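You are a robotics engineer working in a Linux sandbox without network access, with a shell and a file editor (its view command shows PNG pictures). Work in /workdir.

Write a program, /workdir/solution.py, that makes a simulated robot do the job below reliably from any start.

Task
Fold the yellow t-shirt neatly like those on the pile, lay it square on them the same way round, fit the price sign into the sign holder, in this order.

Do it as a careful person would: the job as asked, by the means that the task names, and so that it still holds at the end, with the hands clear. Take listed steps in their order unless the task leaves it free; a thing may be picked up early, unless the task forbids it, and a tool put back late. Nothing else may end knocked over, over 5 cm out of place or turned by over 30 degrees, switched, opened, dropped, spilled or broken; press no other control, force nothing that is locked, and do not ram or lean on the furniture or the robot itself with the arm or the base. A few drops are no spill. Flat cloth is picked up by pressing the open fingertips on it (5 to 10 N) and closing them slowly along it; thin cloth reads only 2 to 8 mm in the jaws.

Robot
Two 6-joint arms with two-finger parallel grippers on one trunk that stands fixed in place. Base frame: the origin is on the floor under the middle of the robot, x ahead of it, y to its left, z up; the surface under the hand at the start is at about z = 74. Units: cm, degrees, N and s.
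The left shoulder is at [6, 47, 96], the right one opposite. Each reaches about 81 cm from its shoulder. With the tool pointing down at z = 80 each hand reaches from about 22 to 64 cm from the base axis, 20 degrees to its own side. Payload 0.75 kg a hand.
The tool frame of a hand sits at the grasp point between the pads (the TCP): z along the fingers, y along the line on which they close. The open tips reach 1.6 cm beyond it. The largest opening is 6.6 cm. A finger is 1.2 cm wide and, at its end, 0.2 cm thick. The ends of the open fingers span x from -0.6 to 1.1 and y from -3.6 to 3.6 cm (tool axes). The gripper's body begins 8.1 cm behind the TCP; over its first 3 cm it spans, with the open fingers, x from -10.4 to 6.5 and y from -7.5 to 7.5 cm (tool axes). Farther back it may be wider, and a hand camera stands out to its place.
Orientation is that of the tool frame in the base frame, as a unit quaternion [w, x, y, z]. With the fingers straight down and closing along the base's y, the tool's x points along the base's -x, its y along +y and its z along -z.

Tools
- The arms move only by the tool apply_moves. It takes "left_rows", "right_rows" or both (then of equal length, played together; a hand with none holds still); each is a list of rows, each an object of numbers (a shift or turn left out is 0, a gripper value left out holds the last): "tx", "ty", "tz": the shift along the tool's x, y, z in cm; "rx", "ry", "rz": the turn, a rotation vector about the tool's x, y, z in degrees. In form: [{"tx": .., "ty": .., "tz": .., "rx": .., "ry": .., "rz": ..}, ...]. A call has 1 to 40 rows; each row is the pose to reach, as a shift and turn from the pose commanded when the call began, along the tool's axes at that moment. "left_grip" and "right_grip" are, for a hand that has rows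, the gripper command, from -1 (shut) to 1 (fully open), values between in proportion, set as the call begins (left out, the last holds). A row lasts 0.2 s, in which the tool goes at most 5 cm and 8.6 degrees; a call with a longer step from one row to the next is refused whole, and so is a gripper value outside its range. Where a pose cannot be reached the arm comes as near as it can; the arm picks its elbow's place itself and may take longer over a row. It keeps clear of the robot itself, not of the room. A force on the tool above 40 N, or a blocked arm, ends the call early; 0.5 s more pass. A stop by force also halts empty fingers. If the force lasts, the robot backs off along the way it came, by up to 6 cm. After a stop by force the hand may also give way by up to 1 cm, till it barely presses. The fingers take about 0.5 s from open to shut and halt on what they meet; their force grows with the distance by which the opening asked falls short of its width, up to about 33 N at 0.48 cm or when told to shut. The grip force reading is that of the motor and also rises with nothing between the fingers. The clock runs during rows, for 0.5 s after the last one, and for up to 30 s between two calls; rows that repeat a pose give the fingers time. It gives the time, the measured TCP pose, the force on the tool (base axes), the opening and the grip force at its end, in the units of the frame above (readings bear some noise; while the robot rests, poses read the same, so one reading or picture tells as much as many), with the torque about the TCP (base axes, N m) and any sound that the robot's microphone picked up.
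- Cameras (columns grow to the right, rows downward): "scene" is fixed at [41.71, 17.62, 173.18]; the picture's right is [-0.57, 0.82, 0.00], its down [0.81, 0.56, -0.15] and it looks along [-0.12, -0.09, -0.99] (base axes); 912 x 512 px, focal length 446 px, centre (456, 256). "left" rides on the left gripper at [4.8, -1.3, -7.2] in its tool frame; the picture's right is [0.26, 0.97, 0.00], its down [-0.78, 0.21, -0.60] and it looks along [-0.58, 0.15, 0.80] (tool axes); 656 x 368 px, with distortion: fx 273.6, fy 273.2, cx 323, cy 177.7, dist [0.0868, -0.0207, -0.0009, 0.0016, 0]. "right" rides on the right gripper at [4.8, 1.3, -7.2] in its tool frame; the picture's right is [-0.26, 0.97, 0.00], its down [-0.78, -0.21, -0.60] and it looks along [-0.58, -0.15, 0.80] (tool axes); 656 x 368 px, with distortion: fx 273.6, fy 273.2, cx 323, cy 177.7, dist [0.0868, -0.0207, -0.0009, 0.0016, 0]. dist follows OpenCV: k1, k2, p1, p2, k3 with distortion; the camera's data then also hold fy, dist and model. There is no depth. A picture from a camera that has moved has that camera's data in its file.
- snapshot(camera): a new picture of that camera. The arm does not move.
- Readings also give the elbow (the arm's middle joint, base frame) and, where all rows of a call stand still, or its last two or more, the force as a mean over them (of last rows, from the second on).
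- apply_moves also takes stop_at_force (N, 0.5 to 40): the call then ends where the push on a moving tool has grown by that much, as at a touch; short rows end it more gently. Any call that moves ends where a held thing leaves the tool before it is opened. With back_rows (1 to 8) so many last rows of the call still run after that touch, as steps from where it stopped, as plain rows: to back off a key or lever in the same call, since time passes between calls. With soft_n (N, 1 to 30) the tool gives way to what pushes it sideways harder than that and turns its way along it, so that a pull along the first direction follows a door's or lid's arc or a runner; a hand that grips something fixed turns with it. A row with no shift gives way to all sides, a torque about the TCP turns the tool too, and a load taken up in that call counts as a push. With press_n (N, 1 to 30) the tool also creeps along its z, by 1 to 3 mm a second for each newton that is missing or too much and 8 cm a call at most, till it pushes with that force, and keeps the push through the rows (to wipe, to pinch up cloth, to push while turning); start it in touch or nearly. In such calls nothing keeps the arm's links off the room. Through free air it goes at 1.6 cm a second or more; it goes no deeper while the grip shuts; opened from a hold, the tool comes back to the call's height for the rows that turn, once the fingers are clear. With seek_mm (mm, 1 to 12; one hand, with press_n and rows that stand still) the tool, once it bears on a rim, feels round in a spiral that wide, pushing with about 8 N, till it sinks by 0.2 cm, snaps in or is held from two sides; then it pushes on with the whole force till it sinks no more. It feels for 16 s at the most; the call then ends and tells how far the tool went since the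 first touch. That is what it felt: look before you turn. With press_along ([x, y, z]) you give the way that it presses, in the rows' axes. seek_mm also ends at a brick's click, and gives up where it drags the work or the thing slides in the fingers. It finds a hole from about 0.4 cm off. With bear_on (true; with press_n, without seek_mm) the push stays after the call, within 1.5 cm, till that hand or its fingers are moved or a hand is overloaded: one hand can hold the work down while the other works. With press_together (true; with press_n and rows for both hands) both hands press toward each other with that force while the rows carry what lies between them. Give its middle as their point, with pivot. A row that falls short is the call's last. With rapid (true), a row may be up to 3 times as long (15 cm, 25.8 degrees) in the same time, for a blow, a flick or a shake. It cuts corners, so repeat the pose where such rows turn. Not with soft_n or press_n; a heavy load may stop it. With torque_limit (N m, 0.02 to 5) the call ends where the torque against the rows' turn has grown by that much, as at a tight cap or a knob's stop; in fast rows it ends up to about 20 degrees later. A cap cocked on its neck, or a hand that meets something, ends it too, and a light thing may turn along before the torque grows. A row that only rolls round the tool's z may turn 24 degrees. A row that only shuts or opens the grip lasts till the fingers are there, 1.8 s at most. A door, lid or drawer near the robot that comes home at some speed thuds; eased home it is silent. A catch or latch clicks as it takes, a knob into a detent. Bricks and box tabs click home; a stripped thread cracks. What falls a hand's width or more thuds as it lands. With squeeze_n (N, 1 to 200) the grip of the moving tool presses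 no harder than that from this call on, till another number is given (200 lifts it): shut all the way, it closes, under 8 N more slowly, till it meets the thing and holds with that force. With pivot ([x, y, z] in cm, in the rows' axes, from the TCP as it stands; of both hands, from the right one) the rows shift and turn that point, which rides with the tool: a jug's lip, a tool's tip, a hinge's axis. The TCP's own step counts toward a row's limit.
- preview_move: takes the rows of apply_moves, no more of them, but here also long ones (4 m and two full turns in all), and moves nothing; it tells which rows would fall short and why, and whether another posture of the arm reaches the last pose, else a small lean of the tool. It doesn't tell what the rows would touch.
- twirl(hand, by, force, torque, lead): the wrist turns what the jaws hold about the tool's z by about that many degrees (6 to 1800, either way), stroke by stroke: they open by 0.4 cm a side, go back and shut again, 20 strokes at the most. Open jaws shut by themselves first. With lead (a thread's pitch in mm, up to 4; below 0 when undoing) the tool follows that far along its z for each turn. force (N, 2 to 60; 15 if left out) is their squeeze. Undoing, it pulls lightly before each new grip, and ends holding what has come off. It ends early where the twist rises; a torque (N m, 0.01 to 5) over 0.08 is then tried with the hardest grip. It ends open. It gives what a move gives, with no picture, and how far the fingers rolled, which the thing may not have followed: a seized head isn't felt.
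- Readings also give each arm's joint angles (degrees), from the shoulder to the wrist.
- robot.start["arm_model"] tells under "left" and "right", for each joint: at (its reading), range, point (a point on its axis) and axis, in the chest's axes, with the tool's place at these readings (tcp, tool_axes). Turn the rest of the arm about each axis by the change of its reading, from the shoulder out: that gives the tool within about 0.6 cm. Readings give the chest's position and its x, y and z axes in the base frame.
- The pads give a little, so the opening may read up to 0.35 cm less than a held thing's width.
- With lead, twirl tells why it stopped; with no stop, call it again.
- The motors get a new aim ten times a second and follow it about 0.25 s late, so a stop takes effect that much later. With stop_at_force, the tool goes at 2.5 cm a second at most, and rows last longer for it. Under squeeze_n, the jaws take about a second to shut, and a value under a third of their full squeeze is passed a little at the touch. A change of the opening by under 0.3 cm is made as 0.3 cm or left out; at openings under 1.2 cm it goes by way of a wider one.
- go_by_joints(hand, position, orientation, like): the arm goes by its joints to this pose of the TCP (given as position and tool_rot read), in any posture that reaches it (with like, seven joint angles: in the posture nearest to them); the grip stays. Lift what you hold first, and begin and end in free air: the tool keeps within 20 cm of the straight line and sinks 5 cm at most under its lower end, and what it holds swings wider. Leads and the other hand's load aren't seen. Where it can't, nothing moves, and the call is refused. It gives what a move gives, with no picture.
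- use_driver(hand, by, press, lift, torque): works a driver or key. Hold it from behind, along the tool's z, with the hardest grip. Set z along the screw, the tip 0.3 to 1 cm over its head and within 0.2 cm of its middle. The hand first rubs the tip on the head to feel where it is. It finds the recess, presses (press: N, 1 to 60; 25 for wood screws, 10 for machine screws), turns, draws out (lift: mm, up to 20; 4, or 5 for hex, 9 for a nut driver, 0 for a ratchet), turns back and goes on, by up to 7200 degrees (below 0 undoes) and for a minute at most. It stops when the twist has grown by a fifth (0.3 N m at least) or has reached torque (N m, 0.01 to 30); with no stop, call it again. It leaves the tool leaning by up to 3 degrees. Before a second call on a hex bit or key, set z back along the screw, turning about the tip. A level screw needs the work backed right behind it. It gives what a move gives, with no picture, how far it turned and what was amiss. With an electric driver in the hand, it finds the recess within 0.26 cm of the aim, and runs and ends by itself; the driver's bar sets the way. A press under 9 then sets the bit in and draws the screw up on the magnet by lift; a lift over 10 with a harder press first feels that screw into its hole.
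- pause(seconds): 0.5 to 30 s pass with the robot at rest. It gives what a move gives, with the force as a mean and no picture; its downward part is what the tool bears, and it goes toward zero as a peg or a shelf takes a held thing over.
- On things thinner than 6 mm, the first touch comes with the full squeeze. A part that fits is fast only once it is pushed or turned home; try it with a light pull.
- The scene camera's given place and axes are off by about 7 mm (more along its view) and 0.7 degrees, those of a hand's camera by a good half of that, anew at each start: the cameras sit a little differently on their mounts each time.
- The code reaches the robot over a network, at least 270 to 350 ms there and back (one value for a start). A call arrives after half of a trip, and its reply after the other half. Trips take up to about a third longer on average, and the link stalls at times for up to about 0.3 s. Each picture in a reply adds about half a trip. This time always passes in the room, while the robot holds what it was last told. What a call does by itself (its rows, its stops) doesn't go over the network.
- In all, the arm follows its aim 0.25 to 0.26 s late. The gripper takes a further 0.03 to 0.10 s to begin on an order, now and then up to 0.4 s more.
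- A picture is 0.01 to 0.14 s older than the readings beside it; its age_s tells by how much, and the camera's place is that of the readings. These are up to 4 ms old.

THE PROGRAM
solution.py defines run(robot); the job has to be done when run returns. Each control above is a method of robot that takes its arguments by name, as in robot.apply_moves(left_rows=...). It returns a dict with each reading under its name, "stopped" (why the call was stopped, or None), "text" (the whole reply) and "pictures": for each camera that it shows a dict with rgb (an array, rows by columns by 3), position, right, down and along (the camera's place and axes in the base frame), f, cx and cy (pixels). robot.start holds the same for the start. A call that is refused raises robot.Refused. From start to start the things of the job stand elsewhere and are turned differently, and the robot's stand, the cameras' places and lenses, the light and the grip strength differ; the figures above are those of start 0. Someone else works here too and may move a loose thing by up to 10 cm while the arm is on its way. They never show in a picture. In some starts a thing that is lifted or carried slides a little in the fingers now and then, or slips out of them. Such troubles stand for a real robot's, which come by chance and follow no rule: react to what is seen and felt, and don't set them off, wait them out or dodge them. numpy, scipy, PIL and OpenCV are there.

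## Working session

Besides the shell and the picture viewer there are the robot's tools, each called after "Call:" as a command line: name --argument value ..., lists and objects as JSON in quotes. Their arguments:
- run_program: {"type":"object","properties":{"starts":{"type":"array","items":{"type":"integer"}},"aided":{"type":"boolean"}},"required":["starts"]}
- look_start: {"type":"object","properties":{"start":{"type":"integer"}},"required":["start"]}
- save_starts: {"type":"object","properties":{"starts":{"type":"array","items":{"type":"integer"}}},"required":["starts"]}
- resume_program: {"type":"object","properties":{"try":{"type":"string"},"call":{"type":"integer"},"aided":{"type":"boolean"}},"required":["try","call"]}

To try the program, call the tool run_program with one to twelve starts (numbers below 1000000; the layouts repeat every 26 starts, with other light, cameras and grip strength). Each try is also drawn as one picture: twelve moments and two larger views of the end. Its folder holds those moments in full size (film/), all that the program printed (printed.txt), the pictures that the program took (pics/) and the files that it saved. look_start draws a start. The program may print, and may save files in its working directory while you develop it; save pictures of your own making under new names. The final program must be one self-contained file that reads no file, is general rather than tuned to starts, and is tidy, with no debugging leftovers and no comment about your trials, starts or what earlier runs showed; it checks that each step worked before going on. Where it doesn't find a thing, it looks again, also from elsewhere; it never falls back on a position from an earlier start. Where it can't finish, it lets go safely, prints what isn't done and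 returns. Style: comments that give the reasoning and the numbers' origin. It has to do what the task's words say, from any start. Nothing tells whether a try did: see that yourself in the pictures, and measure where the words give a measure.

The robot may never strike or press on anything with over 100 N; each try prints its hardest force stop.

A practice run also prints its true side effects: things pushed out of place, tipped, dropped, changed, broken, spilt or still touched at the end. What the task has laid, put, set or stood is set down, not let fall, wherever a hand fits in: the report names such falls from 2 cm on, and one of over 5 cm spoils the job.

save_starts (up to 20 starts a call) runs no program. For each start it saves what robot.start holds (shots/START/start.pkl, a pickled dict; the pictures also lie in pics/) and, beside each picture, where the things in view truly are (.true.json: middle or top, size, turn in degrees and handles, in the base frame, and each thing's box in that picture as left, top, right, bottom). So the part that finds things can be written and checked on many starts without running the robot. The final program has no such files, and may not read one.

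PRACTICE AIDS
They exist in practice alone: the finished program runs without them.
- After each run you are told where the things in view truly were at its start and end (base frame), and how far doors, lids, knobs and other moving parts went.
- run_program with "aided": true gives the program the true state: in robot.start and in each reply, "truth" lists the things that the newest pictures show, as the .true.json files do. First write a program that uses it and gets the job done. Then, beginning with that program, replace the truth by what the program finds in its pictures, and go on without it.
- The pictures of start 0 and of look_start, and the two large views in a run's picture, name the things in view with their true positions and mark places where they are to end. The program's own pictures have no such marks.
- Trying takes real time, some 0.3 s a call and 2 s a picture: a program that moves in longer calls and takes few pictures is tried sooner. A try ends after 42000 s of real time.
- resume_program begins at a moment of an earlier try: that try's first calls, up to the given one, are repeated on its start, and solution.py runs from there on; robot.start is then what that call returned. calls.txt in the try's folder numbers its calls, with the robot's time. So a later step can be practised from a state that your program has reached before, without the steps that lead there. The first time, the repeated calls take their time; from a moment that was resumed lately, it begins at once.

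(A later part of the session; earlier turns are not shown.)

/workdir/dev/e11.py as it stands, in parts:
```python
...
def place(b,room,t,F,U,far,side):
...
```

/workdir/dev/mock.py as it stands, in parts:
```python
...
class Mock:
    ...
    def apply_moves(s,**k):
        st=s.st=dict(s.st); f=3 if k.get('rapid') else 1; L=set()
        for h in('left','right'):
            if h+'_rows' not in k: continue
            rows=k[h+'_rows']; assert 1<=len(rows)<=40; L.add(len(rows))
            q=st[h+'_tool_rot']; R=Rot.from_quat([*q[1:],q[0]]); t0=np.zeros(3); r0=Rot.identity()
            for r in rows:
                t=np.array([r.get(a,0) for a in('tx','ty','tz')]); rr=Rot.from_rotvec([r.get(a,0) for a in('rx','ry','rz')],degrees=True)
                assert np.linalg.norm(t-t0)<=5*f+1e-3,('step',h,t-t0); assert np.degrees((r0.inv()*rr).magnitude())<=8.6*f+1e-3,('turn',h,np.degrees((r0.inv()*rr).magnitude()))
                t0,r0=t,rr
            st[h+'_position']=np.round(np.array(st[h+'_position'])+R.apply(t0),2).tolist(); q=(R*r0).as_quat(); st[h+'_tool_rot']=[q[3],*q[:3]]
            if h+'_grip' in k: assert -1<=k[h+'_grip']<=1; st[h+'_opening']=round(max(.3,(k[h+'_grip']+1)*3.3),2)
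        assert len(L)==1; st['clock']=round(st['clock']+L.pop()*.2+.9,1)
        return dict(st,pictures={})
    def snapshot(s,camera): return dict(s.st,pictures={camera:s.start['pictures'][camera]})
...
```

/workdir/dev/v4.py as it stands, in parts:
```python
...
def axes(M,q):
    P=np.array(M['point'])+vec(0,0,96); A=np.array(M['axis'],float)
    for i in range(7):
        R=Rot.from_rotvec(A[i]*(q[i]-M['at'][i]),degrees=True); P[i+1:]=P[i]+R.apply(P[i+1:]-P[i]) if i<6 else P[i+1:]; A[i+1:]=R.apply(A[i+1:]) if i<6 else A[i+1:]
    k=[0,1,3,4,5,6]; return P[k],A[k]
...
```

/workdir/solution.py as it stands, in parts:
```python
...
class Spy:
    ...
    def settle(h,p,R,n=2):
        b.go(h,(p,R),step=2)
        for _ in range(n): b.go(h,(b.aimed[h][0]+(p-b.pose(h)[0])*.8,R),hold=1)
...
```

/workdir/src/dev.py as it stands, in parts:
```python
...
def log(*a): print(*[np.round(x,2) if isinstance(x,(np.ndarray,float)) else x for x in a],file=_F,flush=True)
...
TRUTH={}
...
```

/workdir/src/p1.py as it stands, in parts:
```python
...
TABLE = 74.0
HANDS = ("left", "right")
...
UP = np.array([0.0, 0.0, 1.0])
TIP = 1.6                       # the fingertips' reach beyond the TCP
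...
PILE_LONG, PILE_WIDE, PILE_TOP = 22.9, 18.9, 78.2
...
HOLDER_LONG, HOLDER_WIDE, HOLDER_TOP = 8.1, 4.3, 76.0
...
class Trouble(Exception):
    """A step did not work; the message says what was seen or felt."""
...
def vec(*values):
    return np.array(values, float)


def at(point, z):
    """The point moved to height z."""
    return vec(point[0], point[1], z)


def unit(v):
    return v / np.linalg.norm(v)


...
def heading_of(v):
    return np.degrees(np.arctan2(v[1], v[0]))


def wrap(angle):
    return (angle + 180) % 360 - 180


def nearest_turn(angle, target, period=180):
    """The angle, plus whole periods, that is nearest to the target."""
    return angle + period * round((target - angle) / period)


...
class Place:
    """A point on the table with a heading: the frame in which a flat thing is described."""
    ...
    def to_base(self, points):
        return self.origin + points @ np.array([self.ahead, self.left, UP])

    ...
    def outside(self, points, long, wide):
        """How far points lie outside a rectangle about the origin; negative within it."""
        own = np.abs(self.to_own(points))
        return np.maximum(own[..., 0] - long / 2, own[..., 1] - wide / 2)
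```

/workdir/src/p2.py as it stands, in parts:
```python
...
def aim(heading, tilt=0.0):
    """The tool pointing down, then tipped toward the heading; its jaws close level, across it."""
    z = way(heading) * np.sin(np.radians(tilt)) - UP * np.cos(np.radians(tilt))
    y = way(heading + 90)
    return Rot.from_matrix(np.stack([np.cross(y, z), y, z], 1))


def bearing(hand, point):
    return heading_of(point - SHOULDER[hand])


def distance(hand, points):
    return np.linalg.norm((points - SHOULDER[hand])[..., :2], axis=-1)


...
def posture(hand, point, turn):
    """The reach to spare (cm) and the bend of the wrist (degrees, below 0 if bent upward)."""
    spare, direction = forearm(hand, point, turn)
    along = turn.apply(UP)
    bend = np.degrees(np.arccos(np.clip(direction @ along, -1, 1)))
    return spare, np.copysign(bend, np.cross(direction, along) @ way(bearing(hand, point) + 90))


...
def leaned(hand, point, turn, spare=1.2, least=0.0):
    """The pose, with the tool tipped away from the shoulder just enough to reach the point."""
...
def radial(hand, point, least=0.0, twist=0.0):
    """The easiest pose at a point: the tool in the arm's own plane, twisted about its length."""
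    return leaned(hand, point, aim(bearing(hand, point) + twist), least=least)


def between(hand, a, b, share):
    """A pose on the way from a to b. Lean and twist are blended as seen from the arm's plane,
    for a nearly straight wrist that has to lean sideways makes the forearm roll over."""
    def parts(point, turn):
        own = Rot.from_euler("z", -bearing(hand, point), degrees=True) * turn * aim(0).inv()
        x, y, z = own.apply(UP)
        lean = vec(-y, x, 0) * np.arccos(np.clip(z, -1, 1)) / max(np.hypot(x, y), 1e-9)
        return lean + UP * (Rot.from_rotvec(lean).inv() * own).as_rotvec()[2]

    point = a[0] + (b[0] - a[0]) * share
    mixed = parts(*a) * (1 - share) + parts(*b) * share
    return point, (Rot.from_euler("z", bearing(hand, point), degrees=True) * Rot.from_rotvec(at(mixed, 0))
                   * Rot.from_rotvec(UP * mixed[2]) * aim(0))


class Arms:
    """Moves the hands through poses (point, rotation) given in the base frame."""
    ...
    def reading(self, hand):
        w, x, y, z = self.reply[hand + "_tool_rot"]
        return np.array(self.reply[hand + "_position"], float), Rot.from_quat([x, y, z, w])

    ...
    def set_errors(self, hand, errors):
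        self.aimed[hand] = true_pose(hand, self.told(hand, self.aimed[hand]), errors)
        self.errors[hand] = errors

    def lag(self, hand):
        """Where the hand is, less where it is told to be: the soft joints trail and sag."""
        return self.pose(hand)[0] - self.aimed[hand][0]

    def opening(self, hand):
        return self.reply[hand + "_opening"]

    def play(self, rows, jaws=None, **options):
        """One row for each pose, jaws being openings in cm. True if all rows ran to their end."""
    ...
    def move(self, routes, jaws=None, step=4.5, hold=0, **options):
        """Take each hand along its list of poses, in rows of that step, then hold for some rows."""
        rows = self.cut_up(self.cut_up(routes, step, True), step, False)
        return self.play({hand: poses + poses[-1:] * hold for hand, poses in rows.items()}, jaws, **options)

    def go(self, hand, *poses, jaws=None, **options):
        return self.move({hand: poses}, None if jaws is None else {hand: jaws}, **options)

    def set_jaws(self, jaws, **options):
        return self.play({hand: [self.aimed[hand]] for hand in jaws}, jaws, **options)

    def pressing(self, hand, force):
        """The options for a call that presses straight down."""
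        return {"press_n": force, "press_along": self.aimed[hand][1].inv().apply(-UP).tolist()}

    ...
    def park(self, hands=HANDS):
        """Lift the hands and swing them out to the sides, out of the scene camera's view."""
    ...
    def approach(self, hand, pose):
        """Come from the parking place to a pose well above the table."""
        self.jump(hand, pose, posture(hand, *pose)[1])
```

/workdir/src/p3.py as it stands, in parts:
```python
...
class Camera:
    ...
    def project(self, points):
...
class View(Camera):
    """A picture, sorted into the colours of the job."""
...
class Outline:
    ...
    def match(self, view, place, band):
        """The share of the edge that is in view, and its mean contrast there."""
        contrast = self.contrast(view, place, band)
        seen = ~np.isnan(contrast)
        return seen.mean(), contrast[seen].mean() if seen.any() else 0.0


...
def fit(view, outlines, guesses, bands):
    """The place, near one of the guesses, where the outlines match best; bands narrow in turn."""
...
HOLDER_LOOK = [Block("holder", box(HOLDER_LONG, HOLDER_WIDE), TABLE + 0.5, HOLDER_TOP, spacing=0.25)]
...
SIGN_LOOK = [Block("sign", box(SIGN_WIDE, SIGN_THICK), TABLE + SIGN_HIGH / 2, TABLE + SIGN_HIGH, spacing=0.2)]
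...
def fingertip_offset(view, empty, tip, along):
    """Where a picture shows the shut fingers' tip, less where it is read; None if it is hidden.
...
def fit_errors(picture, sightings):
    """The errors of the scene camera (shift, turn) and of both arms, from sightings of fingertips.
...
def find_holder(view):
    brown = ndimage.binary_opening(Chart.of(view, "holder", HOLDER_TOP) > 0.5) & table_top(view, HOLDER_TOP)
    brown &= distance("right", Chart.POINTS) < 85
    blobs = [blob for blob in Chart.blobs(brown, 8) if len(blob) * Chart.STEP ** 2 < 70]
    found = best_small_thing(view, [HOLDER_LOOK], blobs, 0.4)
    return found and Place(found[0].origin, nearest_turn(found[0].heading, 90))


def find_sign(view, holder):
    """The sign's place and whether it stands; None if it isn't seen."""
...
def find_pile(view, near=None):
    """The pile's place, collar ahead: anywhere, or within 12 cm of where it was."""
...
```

```bash
cd /workdir; python3 - <<'E'
s=open('src/p2.py').read()
s=s.replace('''def between(hand, a, b, share):''','''def touching(point, heading, tilt):
    """The pose in which both fingertips rest on a surface at that point."""
    turn = aim(heading, tilt)
    return point - TIP * turn.apply(UP) + UP * 0.5 * np.sin(np.radians(tilt)), turn


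def level(hand, point, closing, least=0.0):
    """Heading and tilt for fingertips resting at a point, the jaws closing about along a heading.

    Beyond 50 degrees of tilt the hand's camera would touch the surface.
    """
    options = []
    for off in (0, 10, -10, 20, -20, 30, -30, 45, -45, 60, -60, 75, -75, 90):
        heading = nearest_turn(closing + off - 90, bearing(hand, point))
        for tilt in np.arange(least, 48, 2.5):
            spare, bend = posture(hand, *touching(point, heading, tilt))
            if spare >= 1 and abs(bend) > 12:
                return heading, tilt
            options.append((spare, heading, tilt))
    return max(options)[1:]


def between(hand, a, b, share):''')
s=s.replace('''    def set_jaws(self, jaws, **options):''','''    def settle(self, hand, pose, tries=3, **options):
        """Go to a pose, then aim past it by as much as the hand trails."""
        self.go(hand, pose, **options)
        for _ in range(tries):
            miss = pose[0] - self.pose(hand)[0]
            if np.linalg.norm(miss) < 0.15:
                break
            self.go(hand, (self.aimed[hand][0] + 0.8 * miss, pose[1]), hold=1)

    def touch_down(self, poses, jaws):
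        """Bring the open fingertips from above to where they just touch, at these poses."""
        self.move({hand: [leaned(hand, point + UP * height, turn, 0.6) for height in (7, 2.4)]
                   for hand, (point, turn) in poses.items()}, dict.fromkeys(poses, jaws))
        self.move({hand: [(point - at(self.lag(hand), -0.3), turn)] for hand, (point, turn) in poses.items()}, step=0.8)

    def set_jaws(self, jaws, **options):''')
open('src/p2.py','w').write(s)
E
cat > src/p5.py <<'E'


# ---------------------------------------------------------------- the job

class Job:
    def __init__(self, robot):
        self.robot, self.arms = robot, Arms(robot)
        self.camera_error = ()
        self.holder = self.sign = self.pile = None

    # ------------------------------------------------------------ looking

    def picture(self, camera):
        return self.robot.snapshot(camera=camera)["pictures"][camera]

    def scene(self):
        return View(self.picture("scene"), *self.camera_error)

    def hand_view(self, hand):
        picture = self.picture(hand)
        (read, read_turn), (true, true_turn) = self.arms.reading(hand), self.arms.pose(hand)
        turn, lens = true_turn * read_turn.inv(), np.array(picture["position"]) - read
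        return View(picture, true + turn.apply(lens) - read - lens, turn)

    def calibrate(self):
        """Show the shut fingertips to the scene camera, to make arms and camera agree."""
        arms, picture = self.arms, self.picture("scene")
        empty, sightings = View(picture), []
        # Wrists bent down and up by turns, which tells the forearm's error from the waist's.
        for count, (z, dx, dy, least) in enumerate([(104, 8, 10, 30), (104, -4, 10, 30), (94, -4, 10, 85), (94, 8, 10, 85),
                                                    (98, 2, 14, 85), (108, 2, 7, 60)]):
            if count >= 4 and all(sum(seen[0] == hand for seen in sightings) >= 3 for hand in HANDS):
                break
            axis = empty.axes[2]
            middle = np.clip(empty.position + axis * (z - empty.position[2]) / axis[2], (36, -6, z), (46, 12, z))
            poses = {}
            for hand, side in zip(HANDS, (1, -1)):
                point = middle + vec(dx, dy * side, 0)
                # Seen from less than 60 degrees off its length, the gripper hides its fingertips.
                tilts = [tilt for tilt in range(least, 90, 5)
                         if aim(bearing(hand, point), tilt).apply(UP) @ unit(point - empty.position) < 0.5]
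                poses[hand] = radial(hand, point, min(tilts, default=90))
                if count == 0:
                    arms.approach(hand, poses[hand])
            arms.move({hand: [pose] for hand, pose in poses.items()}, dict.fromkeys(HANDS, 0), hold=2)
            view = self.scene()
            for hand in HANDS:
                point, turn = arms.reading(hand)
                tip = point + TIP * turn.apply(UP)
                offset = fingertip_offset(view, empty, tip, turn.apply(UP))
                log('   sight', hand, tip, offset)  #DEV
                if offset is not None:
                    sightings.append((hand, (point, turn), view.project(tip + offset)))
        self.camera_error, errors = fit_errors(picture, sightings)
        log('CAL', len(sightings), self.camera_error[0], self.camera_error[1].as_rotvec(degrees=True), *errors.values())  #DEV
        for hand in HANDS:
            arms.set_errors(hand, errors[hand])
        return View(picture, *self.camera_error)

    # ------------------------------------------------------------ the pile

    def drag_pile(self, goal, top):
        """Press the open fingers on the pile and draw it to the goal."""
        arms, pile, options = self.arms, self.pile, []
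        for hand in HANDS:
            for spot in np.ndindex(9, 7):
                spot = vec(2 * spot[0] - 8, 2 * spot[1] - 6, top)
                far = max(distance(hand, place.to_base(spot)) for place in (pile, goal))
                options.append((np.hypot(*spot[:2]) + 3 * max(far - 69, 0), hand, *spot))
        _, hand, *spot = min(options)
        turn = wrap(goal.heading - pile.heading)
        start, end = pile(*spot), goal(*spot)
        heading = (bearing(hand, start) + bearing(hand, end) - turn) / 2
        tilt = max(level(hand, start, heading + 90)[1], level(hand, end, heading + turn + 90)[1])
        log('DRAG', hand, spot, start, end, heading, tilt)  #DEV
        arms.approach(hand, radial(hand, at(start, 96)))
        arms.touch_down({hand: touching(start, heading, tilt)}, 6.6)
        arms.play({hand: [arms.aimed[hand]] * 5}, **arms.pressing(hand, 5))
        origin = arms.aimed[hand][0] - touching(start, heading, tilt)[0]
        route = []
        for share in np.arange(1, 9) / 8:
            tip = Place(pile.origin + (goal.origin - pile.origin) * share, pile.heading + turn * share)(*spot)
            point, rotation = touching(tip, heading + turn * share, tilt)
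            route.append((point + origin, rotation))
        arms.go(hand, *route, step=1, hold=2, **arms.pressing(hand, 5))
        arms.go(hand, leaned(hand, arms.aimed[hand][0] + UP * 7, arms.aimed[hand][1]))
        self.picture(hand)  #DEV
        arms.park([hand])

    # ------------------------------------------------------------ the sign

    def sign_grip(self, place):
        """The tool's turn for a sign at that place: in its plane, tipped just enough for the holder."""
        tilt = next((tilt for tilt in range(5, 45, 5)
                     if posture("right", self.holder(0, 0, 85), aim(self.holder.heading, tilt - 5))[0] > 1), 45)
        return aim(nearest_turn(place.heading, bearing("right", place.origin) + 30), tilt)

    def look_down(self, place):
        """The right hand's view of a place, from where its open fingers frame it."""
        turn = self.sign_grip(place)
        point = at(place.origin, 83.5) + 2 * unit(at(turn.apply([1, 0, 0]), 0))
        self.arms.go("right", leaned("right", point + UP * 3, turn), jaws=6.6)
        self.arms.settle("right", (point, turn), tries=1, step=2, hold=1)
        return self.hand_view("right")

    def refine(self, look, place):
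        view = self.look_down(place)
        guesses = [Place(place(ahead, left), place.heading) for ahead in np.arange(-2, 2.1) for left in np.arange(-2, 2.1, 0.5)]
        found = fit(view, look, guesses, (0.6, 0.3, 0.15))
        seen, contrast = look[0].match(view, found, 0.3)
        log('REFINE', place, found, seen, contrast)  #DEV
        return found if seen > 0.5 and contrast > 0.4 else None

    def pick_sign(self, sign):
        arms, turn = self.arms, self.sign_grip(sign)
        arms.settle("right", (sign(0, 0, 81.5), turn), tries=1, step=2, jaws=4)
        arms.settle("right", (arms.aimed["right"][0] - UP * 3.1, turn), tries=0, step=1.5)
        for _ in range(2):
            arms.go("right", (arms.aimed["right"][0] + 0.8 * (sign(0, 0, 78.4) - arms.pose("right")[0]), turn), hold=1)
        arms.set_jaws({"right": 0})
        if not 0.7 < arms.opening("right") < 1.6:
            raise Trouble("the sign is not between the fingers")
        point, turn = arms.pose("right")
        upright = aim(heading_of(turn.apply([0, 1, 0])) - 90)
        foot = sign(0, 0, TABLE) - point
        foot -= upright.apply([0, 1, 0]) * (foot @ upright.apply([0, 1, 0]))     # the jaws centre it
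        return turn.inv().apply(foot), turn.inv() * upright

    def insert_sign(self, slot, foot, upright):
        """Lead the sign into the slot by one corner, which finds it from half a slot's width off."""
        arms = self.arms

        def pose(ahead, left, z, lean):
            turn = Rot.from_rotvec(lean * (10 * slot.left - 7 * slot.ahead), degrees=True) * aim(slot.heading) * upright.inv()
            return slot(ahead, left, z) - turn.apply(foot), turn

        point, turn = arms.aimed["right"]
        arms.go("right", (point + UP * 4.5, turn), step=2.5)
        arms.settle("right", pose(-0.5, -0.6, HOLDER_TOP + 1.3, 1), tries=2, step=3)
        self.picture("right")  #DEV
        offset = -arms.lag("right")
        arms.play({"right": [arms.aimed["right"]] * 8}, **arms.pressing("right", 4))
        self.picture("right")  #DEV
        for ahead, left, lean in ((-0.5, 0.7, 1), (0.3, 0.4, 1), (0, 0, 0)):
            point, turn = pose(ahead, left, 0, lean)
            arms.go("right", (at(point, arms.aimed["right"][0][2]), turn), step=0.2, hold=4, **arms.pressing("right", 4))
            self.picture("right")  #DEV
        arms.play({"right": [arms.aimed["right"]] * 5}, **arms.pressing("right", 8))
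        point, turn = arms.pose("right")
        return (point + turn.apply(foot))[2]
E
cat > dev/e16.py <<'E'
def main(robot):
    j=Job(robot); b=j.arms; b.park(); v=j.calibrate(); b.park()
    j.holder=find_holder(v); sign,_=find_sign(v,j.holder); j.pile=P0=find_pile(v)
    H=vec(*TRUTH['sign holder'][0]['top']); log('FOUND',j.holder,sign,j.pile,'true',H,TRUTH['price sign'][0]['centre'])
    opts=[Place(P0.origin+d,P0.heading+k) for d,k in ((vec(-3,10,0),0),(vec(-8,0,0),-12),(vec(-6,6,0),0),(vec(-2,8,0),-10),(vec(0,8,0),0))]
    ok=lambda g:g.outside(np.array([j.holder(a,c) for a in(-4,4) for c in(-2,2)]),23,19).min()>1 and g.outside(sign.origin,23,19)>4
    G=[g for g in opts if ok(g)][0 if P0.origin[1]<-8 or not ok(opts[1]) else 1 if ok(opts[0]) else 0]
    j.drag_pile(G,PILE_TOP); j.pile=find_pile(j.scene(),G); log('PILE want',G,'got',j.pile)
    j.drag_pile(P0,PILE_TOP); j.pile=find_pile(j.scene(),P0); log('PILE want',P0,'got',j.pile)
    sign,_=find_sign(j.scene(),j.holder)
    b.approach('right',radial('right',j.holder(0,0,96)))
    slot=j.refine(HOLDER_LOOK,j.holder); sign=j.refine(SIGN_LOOK,sign); log('true',H,TRUTH['price sign'][0]['centre'],TRUTH['price sign'][0]['yaw']+180)
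    foot,up=j.pick_sign(sign); log('foot',foot); j.picture('right')
    z=j.insert_sign(slot,foot,up); log('FOOT Z',z); j.picture('right')
    b.set_jaws({'right':3}); p,R=b.aimed['right']; b.go('right',(p+UP*6,R)); j.picture('right'); b.park(['right']); j.scene()
    print('foot z %.2f'%z)
E
cat > mk.sh <<'E'
#!/bin/sh
cd /workdir; cat src/p1.py src/p2.py src/p3.py $(ls src/p4.py 2>/dev/null) src/p5.py src/dev.py dev/$1.py > solution.py
E
chmod +x mk.sh; ./mk.sh e16; timeout 300 python3 dev/mock.py 0 3 4; cat /tmp/mock/log.txt | cut -c1-200 | tail -50
```

```text
EXC Trouble('the sign is not between the fingers')
0 ok 47.7 []
EXC Trouble('the sign is not between the fingers')
3 ok 48.3 []
EXC Trouble('the sign is not between the fingers')
4 ok 46.3 []
[20 drag_pile t=11.6 w=1] l [65.5 12.2 96. ] e[0. 0. 0.] F[-1  0  0] o0.3 g0.0 q[113   0  82  25] 
[21 drag_pile t=13.5 w=1] l [64.9 12.5 82.2] e[ 0. -0. -0.] F[-1  0  0] o6.6 g0.0 q[113   0  82  25] 
[22 drag_pile t=15.0 w=1] l [64.9 12.5 80.2] e[ 0. -0. -0.] F[-1  0  0] o6.6 g0.0 q[113   0  82  25] 
[23 drag_pile t=16.9 w=1] l [64.9 12.5 80.2] e[ 0. -0. -0.] F[-1  0  0] o6.6 g0.0 q[113   0  82  25] 
[24 drag_pile t=19.8 w=1] l [56.9 12.6 80.2] e[-0. -0.  0.] F[-1  0  0] o6.6 g0.0 q[113   0  82  25] 
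[25 drag_pile t=21.1 w=1] l [56.9 12.6 87.2] e[0. 0. 0.] F[-1  0  0] o6.6 g0.0 q[113   0  82  25] 
  snap 26 left ([39.5, -7.9, 76.5], -74.0, 0) ([66.2, 11.5], 4.0) ([66.3, 12.0], 1.0)
[27 park t=22.4 w=1] l [56.9 12.6 96. ] e[0. 0. 0.] F[-1  0  0] o6.6 g0.0 q[113   0  82  25] 
[28 park t=22.4 w=1] l [ 32.  62. 110.] e[0. 0. 0.] F[-1  0  0] o6.6 g0.0 q[113   0  82  25] 
  snap 29 scene ('own', [[51.1, 40.1, 74.2], [57.9, 42.5, 74.2], [64.9, 32.3, 74.1], [52.8, 49.1, 74.1]], [67.1, 40.4, 74.5], 84.4) ([66.2, 11.5], 4.0) ([66.3, 12.0], 1.0)
PILE want (57.5 12.2 h-7.3) got (65.5 12.2 h4.7)
DRAG left [np.float64(0.0), np.float64(0.0), np.float64(78.2)] [65.51 12.17 78.2 ] [65.52 12.17 78.2 ] -30.35 27.5
[30 drag_pile t=22.4 w=2] l [65.5 12.2 96. ] e[ 0. -0.  0.] F[-1  0  0] o6.6 g0.0 q[113   0  82  25] 
[31 drag_pile t=24.3 w=2] l [64.9 12.5 82.2] e[ 0. -0. -0.] F[-1  0  0] o6.6 g0.0 q[113   0  82  25] 
[32 drag_pile t=25.8 w=2] l [64.9 12.5 80.2] e[ 0. -0. -0.] F[-1  0  0] o6.6 g0.0 q[113   0  82  25] 
[33 drag_pile t=27.7 w=2] l [64.9 12.5 80.2] e[ 0. -0. -0.] F[-1  0  0] o6.6 g0.0 q[113   0  82  25] 
[34 drag_pile t=30.6 w=2] l [64.9 12.5 80.2] e[0. 0. 0.] F[-1  0  0] o6.6 g0.0 q[113   0  82  25] 
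[35 drag_pile t=31.9 w=2] l [64.9 12.5 87.2] e[0. 0. 0.] F[-1  0  0] o6.6 g0.0 q[113   0  82  25] 
  snap 36 left ([39.5, -7.9, 76.5], -74.0, 0) ([66.2, 11.5], 4.0) ([66.3, 12.0], 1.0)
[37 park t=33.2 w=2] l [64.9 12.5 96. ] e[0. 0. 0.] F[-1  0  0] o6.6 g0.0 q[113   0  82  25] 
[38 park t=33.2 w=2] l [ 32.  62. 110.] e[0. 0. 0.] F[-1  0  0] o6.6 g0.0 q[113   0  82  25] 
  snap 39 scene ('own', [[51.1, 40.1, 74.2], [57.9, 42.5, 74.2], [64.9, 32.3, 74.1], [52.8, 49.1, 74.1]], [67.1, 40.4, 74.5], 84.4) ([66.2, 11.5], 4.0) ([66.3, 12.0], 1.0)
PILE want (65.5 12.2 h4.7) got (65.5 12.2 h4.7)
  snap 40 scene ('own', [[51.1, 40.1, 74.2], [57.9, 42.5, 74.2], [64.9, 32.3, 74.1], [52.8, 49.1, 74.1]], [67.1, 40.4, 74.5], 84.4) ([66.2, 11.5], 4.0) ([66.3, 12.0], 1.0)
[41 main t=33.2 w=2] r [38.1  6.3 96. ] e[ 0. -0.  0.] F[0 0 0] o0.3 g0.1 q[ 12   0 111  58] 
[42 look_down t=35.1 w=2] r [38.1  4.3 86.5] e[ 0. -0.  0.] F[0 0 0] o6.6 g0.1 q[ 12   0 111  58] 
[43 look_down t=36.6 w=2] r [38.1  4.3 83.5] e[ 0. -0.  0.] F[0 0 0] o6.6 g0.1 q[ 12   0 111  58] 
  snap 44 right ([39.5, -7.9, 76.5], -74.0, 0) ([66.2, 11.5], 4.0) ([66.3, 12.0], 1.0)
REFINE (38.1 6.3 h91.7) (40.3 5.5 h90.5) 1.0 0.395008
[45 look_down t=38.3 w=2] r [39.9 -9.5 86.5] e[0. 0. 0.] F[0 0 0] o6.6 g0.1 q[ 12   0 111  58] 
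[46 look_down t=39.8 w=2] r [39.9 -9.5 83.5] e[0. 0. 0.] F[0 0 0] o6.6 g0.1 q[ 12   0 111  58] 
  snap 47 right ([39.5, -7.9, 76.5], -74.0, 0) ([66.2, 11.5], 4.0) ([66.3, 12.0], 1.0)
REFINE (39.3 -7.6 h107.1) (41.2 -8.9 h110.9) 1.0 0.47738007
true [38.5  6.  74.6] [39.5, -7.9, 76.5] 106.0
[48 pick_sign t=41.1 w=3] r [41.2 -8.9 81.5] e[0. 0. 0.] F[0 0 0] o4.0 g0.1 q[ 12   0 111  58] 
[49 pick_sign t=42.6 w=3] r [41.2 -8.9 78.4] e[0. 0. 0.] F[0 0 0] o4.0 g0.1 q[ 12   0 111  58] 
[50 pick_sign t=43.9 w=3] r [41.2 -8.9 78.4] e[0. 0. 0.] F[0 0 0] o4.0 g0.1 q[ 12   0 111  58] 
[51 pick_sign t=45.2 w=3] r [41.2 -8.9 78.4] e[0. 0. 0.] F[0 0 0] o4.0 g0.1 q[ 12   0 111  58] 
[52 pick_sign t=46.3 w=3] r [41.2 -8.9 78.4] e[0. 0. 0.] F[0 0 0] o0.3 g0.1 q[ 12   0 111  58] 
Traceback (most recent call last):
  File "/workdir/solution.py", line 808, in run
    try: main(Spy(robot))
         ~~~~^^^^^^^^^^^^
  File "/workdir/solution.py", line 823, in main
    foot,up=j.pick_sign(sign); log('foot',foot); j.picture('right')
            ~~~~~~~~~~~^^^^^^
  File "/workdir/solution.py", line 744, in pick_sign
    raise Trouble("the sign is not between the fingers")
<run_path>.Trouble: the sign is not between the fingers
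```

```bash
cd /workdir; sed -i 's/max(.3,(k/max(.75,(k/' dev/mock.py; python3 - <<'E'
s=open('src/p5.py').read()
s=s.replace("lean * (10 * slot.left - 7 * slot.ahead)","-lean * (10 * slot.left + 7 * slot.ahead)")
s=s.replace("pose(-0.5, -0.6, HOLDER_TOP + 1.3, 1)","pose(0.5, -0.6, HOLDER_TOP + 1.3, 1)").replace("((-0.5, 0.7, 1), (0.3, 0.4, 1), (0, 0, 0))","((0.5, 0.7, 1), (-0.3, 0.4, 1), (0, 0, 0))")
s=s.replace('''range(5, 45, 5)
                     if posture("right", self.holder(0, 0, 85), aim(self.holder.heading, tilt - 5))[0] > 1), 45)''','''range(0, 45, 5)
                     if posture("right", self.holder(0, 0, 84), aim(self.holder.heading, tilt))[0] > 1), 45)''')
s=s.replace('''        offset = -arms.lag("right")\n''','')
open('src/p5.py','w').write(s)
E
./mk.sh e16; timeout 300 python3 dev/mock.py 0 3 ; tail -12 /tmp/mock/log.txt | cut -c1-200
```

```text
EXC AttributeError("'NoneType' object has no attribute 'left'")
0 ok 49.0 ["AttributeError: 'NoneType' object has no attribute 'left'"]
foot z 77.20
3 ok 68.5 []
  snap 62 right ([35.1, -24.3, 76.5], -67.0, 0) ([55.4, -16.3], 18.0) ([55.2, -15.6], 15.0)
[63 insert_sign t=62.9 w=2] r [ 38.  -14.4  81.6] e[0. 0. 0.] F[0 0 0] o0.75 g0.1 q[75  0 89 52] 
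  snap 64 right ([35.1, -24.3, 76.5], -67.0, 0) ([55.4, -16.3], 18.0) ([55.2, -15.6], 15.0)
[65 insert_sign t=64.8 w=2] r [ 38.  -14.4  81.6] e[0. 0. 0.] F[0 0 0] o0.75 g0.1 q[75  0 89 52] 
FOOT Z 77.2
  snap 66 right ([35.1, -24.3, 76.5], -67.0, 0) ([55.4, -16.3], 18.0) ([55.2, -15.6], 15.0)
[67 main t=65.9 w=2] r [ 38.  -14.4  81.6] e[0. 0. 0.] F[0 0 0] o3.0 g0.1 q[75  0 89 52] 
[68 main t=67.2 w=2] r [ 38.  -14.4  87.6] e[0. 0. 0.] F[0 0 0] o3.0 g0.1 q[75  0 89 52] 
  snap 69 right ([35.1, -24.3, 76.5], -67.0, 0) ([55.4, -16.3], 18.0) ([55.2, -15.6], 15.0)
[70 park t=68.5 w=2] r [ 38.  -14.4  96. ] e[0. 0. 0.] F[0 0 0] o3.0 g0.1 q[75  0 89 52] 
[71 park t=68.5 w=2] r [ 32. -62. 110.] e[0. 0. 0.] F[0 0 0] o3.0 g0.1 q[75  0 89 52] 
  snap 72 scene ('own', [[53.6, 24.7, 74.2], [60.8, 24.7, 74.2], [63.8, 12.8, 74.1], [58.3, 32.6, 74.1]], [68.7, 19.6, 74.5], 84.4) ([55.4, -16.3], 18.0) ([55.2, -15.6], 15.0)
```

Call:
run_program --starts '[3,4,19,20,23,41]' --aided true

```text
start 3: the program ran to its end; ended at 120 s after 72 calls; force stops 0; side effects: none; picture: runs/023_start3/film.png
truly, at the start (base frame, cm): yellow t-shirt middle [61.9, 24.0, 77.2], its own corners (two of the hem, then the upper outer ends) [[53.6, 24.7, 74.2], [60.8, 24.7, 74.2], [63.8, 12.8, 74.1], [58.3, 32.6, 74.1]], the middle of its top edge [68.7, 19.6, 74.5], 19% lying open; price sign middle [35.1, -24.3, 76.5], turned -67.0 degrees; sign holder top [38.5, -14.0, 74.6], turned -90.0 degrees; folded yellow t-shirt middle [55.4, -16.3, 77.1], turned -72.0 degrees; folded yellow t-shirt middle [55.2, -15.6, 75.0], turned -75.0 degrees; lacquer tin middle [46.0, -41.0, 77.1], turned 0.0 degrees
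truly, at the end (base frame, cm): yellow t-shirt middle [61.9, 24.0, 77.2], its own corners (two of the hem, then the upper outer ends) [[53.6, 24.7, 74.2], [60.8, 24.7, 74.2], [63.8, 12.8, 74.1], [58.3, 32.6, 74.1]], the middle of its top edge [68.7, 19.6, 74.5], 19% lying open; price sign middle [38.5, -14.1, 77.1], turned -90.0 degrees; sign holder top [38.5, -14.0, 74.6], turned -90.0 degrees; lacquer tin middle [45.5, -61.0, 77.1], turned 0.0 degrees; lacquer tin middle [47.0, -51.0, 77.1], turned 0.0 degrees; striped napkin middle [50.9, 56.3, 76.5], its own corners [[43.0, 57.8, 74.1], [47.0, 50.0, 74.2], [46.5, 47.3, 74.1], [61.0, 60.6, 75.0]], 19% lying open; lacquer tin middle [46.0, -41.0, 77.1], turned 0.0 degrees
foot z 74.62

start 4: the program ran to its end; ended at 113 s after 74 calls; force stops 0; side effects: none; picture: runs/023_start4/film.png
truly, at the start (base frame, cm): yellow t-shirt middle [59.2, 42.2, 77.2], its own corners (two of the hem, then the upper outer ends) [[51.1, 40.1, 74.2], [57.9, 42.5, 74.2], [64.9, 32.3, 74.1], [52.8, 49.1, 74.1]], the middle of its top edge [67.1, 40.4, 74.5], 19% lying open; price sign middle [39.5, -7.9, 76.5], turned -74.0 degrees; sign holder top [38.5, 6.0, 74.6], turned -90.0 degrees; lacquer tin middle [46.0, -21.0, 77.1], turned 0.0 degrees; folded yellow t-shirt middle [66.2, 11.5, 77.1], turned -86.0 degrees; folded yellow t-shirt middle [66.3, 12.0, 75.0], turned -89.0 degrees; lacquer tin middle [47.0, -31.0, 77.1], turned 0.0 degrees
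truly, at the end (base frame, cm): yellow t-shirt middle [59.2, 42.2, 77.2], its own corners (two of the hem, then the upper outer ends) [[51.1, 40.1, 74.2], [57.9, 42.5, 74.2], [64.9, 32.3, 74.1], [52.8, 49.1, 74.1]], the middle of its top edge [67.1, 40.4, 74.5], 19% lying open; price sign middle [38.0, 5.9, 77.1], turned -90.0 degrees; sign holder top [38.5, 6.0, 74.6], turned -90.0 degrees; striped napkin middle [50.9, 76.3, 76.5], its own corners [[43.0, 77.8, 74.1], [47.0, 70.0, 74.2], [46.5, 67.3, 74.1], [61.0, 80.6, 75.0]], 19% lying open; lacquer tin middle [45.5, -41.0, 77.1], turned 0.0 degrees
foot z 74.56

start 19: the program ran to its end; ended at 119 s after 72 calls; force stops 0; side effects: none; picture: runs/023_start19/film.png
truly, at the start (base frame, cm): yellow t-shirt middle [60.5, 17.1, 77.2], its own corners (two of the hem, then the upper outer ends) [[52.3, 16.2, 74.2], [59.3, 17.6, 74.2], [64.7, 6.5, 74.1], [55.3, 24.9, 74.1]], the middle of its top edge [68.1, 14.2, 74.5], 19% lying open; price sign middle [34.6, -15.6, 76.5], turned -66.0 degrees; sign holder top [38.5, -14.0, 74.6], turned -90.0 degrees; folded yellow t-shirt middle [57.4, -16.0, 77.1], turned -83.0 degrees; folded yellow t-shirt middle [57.5, -15.3, 75.0], turned -86.0 degrees
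truly, at the end (base frame, cm): yellow t-shirt middle [60.5, 17.1, 77.2], its own corners (two of the hem, then the upper outer ends) [[52.3, 16.2, 74.2], [59.3, 17.6, 74.2], [64.7, 6.5, 74.1], [55.3, 24.9, 74.1]], the middle of its top edge [68.1, 14.2, 74.5], 19% lying open; price sign middle [38.4, -14.1, 77.1], turned -91.0 degrees; sign holder top [38.5, -14.0, 74.6], turned -90.0 degrees; lacquer tin middle [45.5, -61.0, 77.1], turned 0.0 degrees; lacquer tin middle [47.0, -51.0, 77.1], turned 0.0 degrees; striped napkin middle [50.9, 56.3, 76.5], its own corners [[43.1, 57.8, 74.1], [47.0, 50.0, 74.2], [46.5, 47.2, 74.1], [61.1, 60.6, 75.0]], 19% lying open; lacquer tin middle [46.0, -41.0, 77.1], turned 0.0 degrees
foot z 74.43

start 20: the program ran to its end; ended at 123 s after 73 calls; force stops 0; side effects: none; picture: runs/023_start20/film.png
truly, at the start (base frame, cm): yellow t-shirt middle [58.6, 23.7, 77.2], its own corners (two of the hem, then the upper outer ends) [[50.3, 24.7, 74.2], [57.5, 24.4, 74.2], [60.2, 12.4, 74.1], [55.3, 32.4, 74.1]], the middle of its top edge [65.3, 19.0, 74.5], 20% lying open; price sign middle [40.7, -16.9, 76.5], turned -94.0 degrees; sign holder top [33.5, -9.0, 74.6], turned -90.0 degrees; lacquer tin middle [41.0, -36.0, 77.1], turned 0.0 degrees; folded yellow t-shirt middle [64.8, -2.3, 77.1], turned -73.0 degrees; folded yellow t-shirt middle [64.6, -1.6, 75.0], turned -76.0 degrees; lacquer tin middle [42.0, -46.0, 77.1], turned 0.0 degrees
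truly, at the end (base frame, cm): yellow t-shirt middle [58.6, 23.7, 77.2], its own corners (two of the hem, then the upper outer ends) [[50.3, 24.7, 74.2], [57.5, 24.4, 74.2], [60.2, 12.4, 74.1], [55.3, 32.4, 74.1]], the middle of its top edge [65.3, 19.0, 74.5], 20% lying open; price sign middle [33.6, -9.1, 77.1], turned -91.0 degrees; lacquer tin middle [40.5, -56.0, 77.1], turned 0.0 degrees; striped napkin middle [45.9, 61.3, 76.5], its own corners [[38.0, 62.8, 74.1], [42.0, 55.0, 74.2], [41.5, 52.3, 74.1], [56.0, 65.6, 75.0]], 19% lying open; lacquer tin middle [42.0, -46.0, 77.1], turned 0.0 degrees; lacquer tin middle [41.0, -36.0, 77.1], turned 0.0 degrees
foot z 74.82

start 23: the program ran to its end; ended at 123 s after 74 calls; force stops 0; side effects: none; picture: runs/023_start23/film.png
truly, at the start (base frame, cm): yellow t-shirt middle [57.9, 29.6, 77.2], its own corners (two of the hem, then the upper outer ends) [[49.6, 29.2, 74.2], [56.7, 30.1, 74.2], [61.4, 18.7, 74.1], [53.1, 37.7, 74.1]], the middle of its top edge [65.3, 26.2, 74.5], 19% lying open; price sign middle [46.4, -18.3, 76.5], turned -68.0 degrees; sign holder top [43.5, -9.0, 74.6], turned -90.0 degrees
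truly, at the end (base frame, cm): yellow t-shirt middle [57.9, 29.6, 77.2], its own corners (two of the hem, then the upper outer ends) [[49.6, 29.2, 74.2], [56.7, 30.1, 74.2], [61.4, 18.7, 74.1], [53.1, 37.7, 74.1]], the middle of its top edge [65.3, 26.2, 74.5], 19% lying open; price sign middle [43.5, -9.2, 77.1], turned -90.0 degrees; sign holder top [43.5, -9.0, 74.6], turned -90.0 degrees; lacquer tin middle [50.5, -56.0, 77.1], turned 0.0 degrees; striped napkin middle [55.9, 61.3, 76.5], its own corners [[48.1, 62.8, 74.1], [52.0, 55.0, 74.2], [51.5, 52.2, 74.1], [66.1, 65.6, 75.0]], 19% lying open; lacquer tin middle [52.0, -46.0, 77.1], turned 0.0 degrees
foot z 75.03

start 41: the program ran to its end; ended at 121 s after 75 calls; force stops 0; side effects: none; picture: runs/023_start41/film.png
truly, at the start (base frame, cm): yellow t-shirt middle [53.2, 30.0, 77.2], its own corners (two of the hem, then the upper outer ends) [[45.1, 32.1, 74.2], [52.2, 30.9, 74.2], [53.3, 18.6, 74.1], [51.0, 39.1, 74.1]], the middle of its top edge [59.2, 24.6, 74.5], 19% lying open; price sign middle [52.0, -11.2, 76.5], turned -58.0 degrees; sign holder top [38.5, 1.0, 74.6], turned -90.0 degrees; lacquer tin middle [45.5, -46.0, 77.1], turned 0.0 degrees; lacquer tin middle [47.0, -36.0, 77.1], turned 0.0 degrees; folded yellow t-shirt middle [68.3, 7.6, 77.1], turned -113.0 degrees; folded yellow t-shirt middle [68.1, 8.5, 75.0], turned -116.0 degrees
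truly, at the end (base frame, cm): yellow t-shirt middle [53.2, 30.0, 77.1], its own corners (two of the hem, then the upper outer ends) [[45.1, 32.1, 74.2], [52.2, 30.9, 74.2], [52.6, 18.7, 74.1], [51.0, 39.1, 74.1]], the middle of its top edge [59.2, 24.5, 74.5], 19% lying open; price sign middle [38.5, 0.9, 77.1], turned -91.0 degrees; sign holder top [38.5, 1.0, 74.6], turned -90.0 degrees; lacquer tin middle [45.5, -46.0, 77.1], turned 0.0 degrees; striped napkin middle [50.9, 71.3, 76.5], its own corners [[43.0, 72.8, 74.1], [47.0, 65.0, 74.2], [46.5, 62.3, 74.1], [61.0, 75.6, 75.0]], 19% lying open; lacquer tin middle [47.0, -36.0, 77.1], turned 0.0 degrees
foot z 74.81
```

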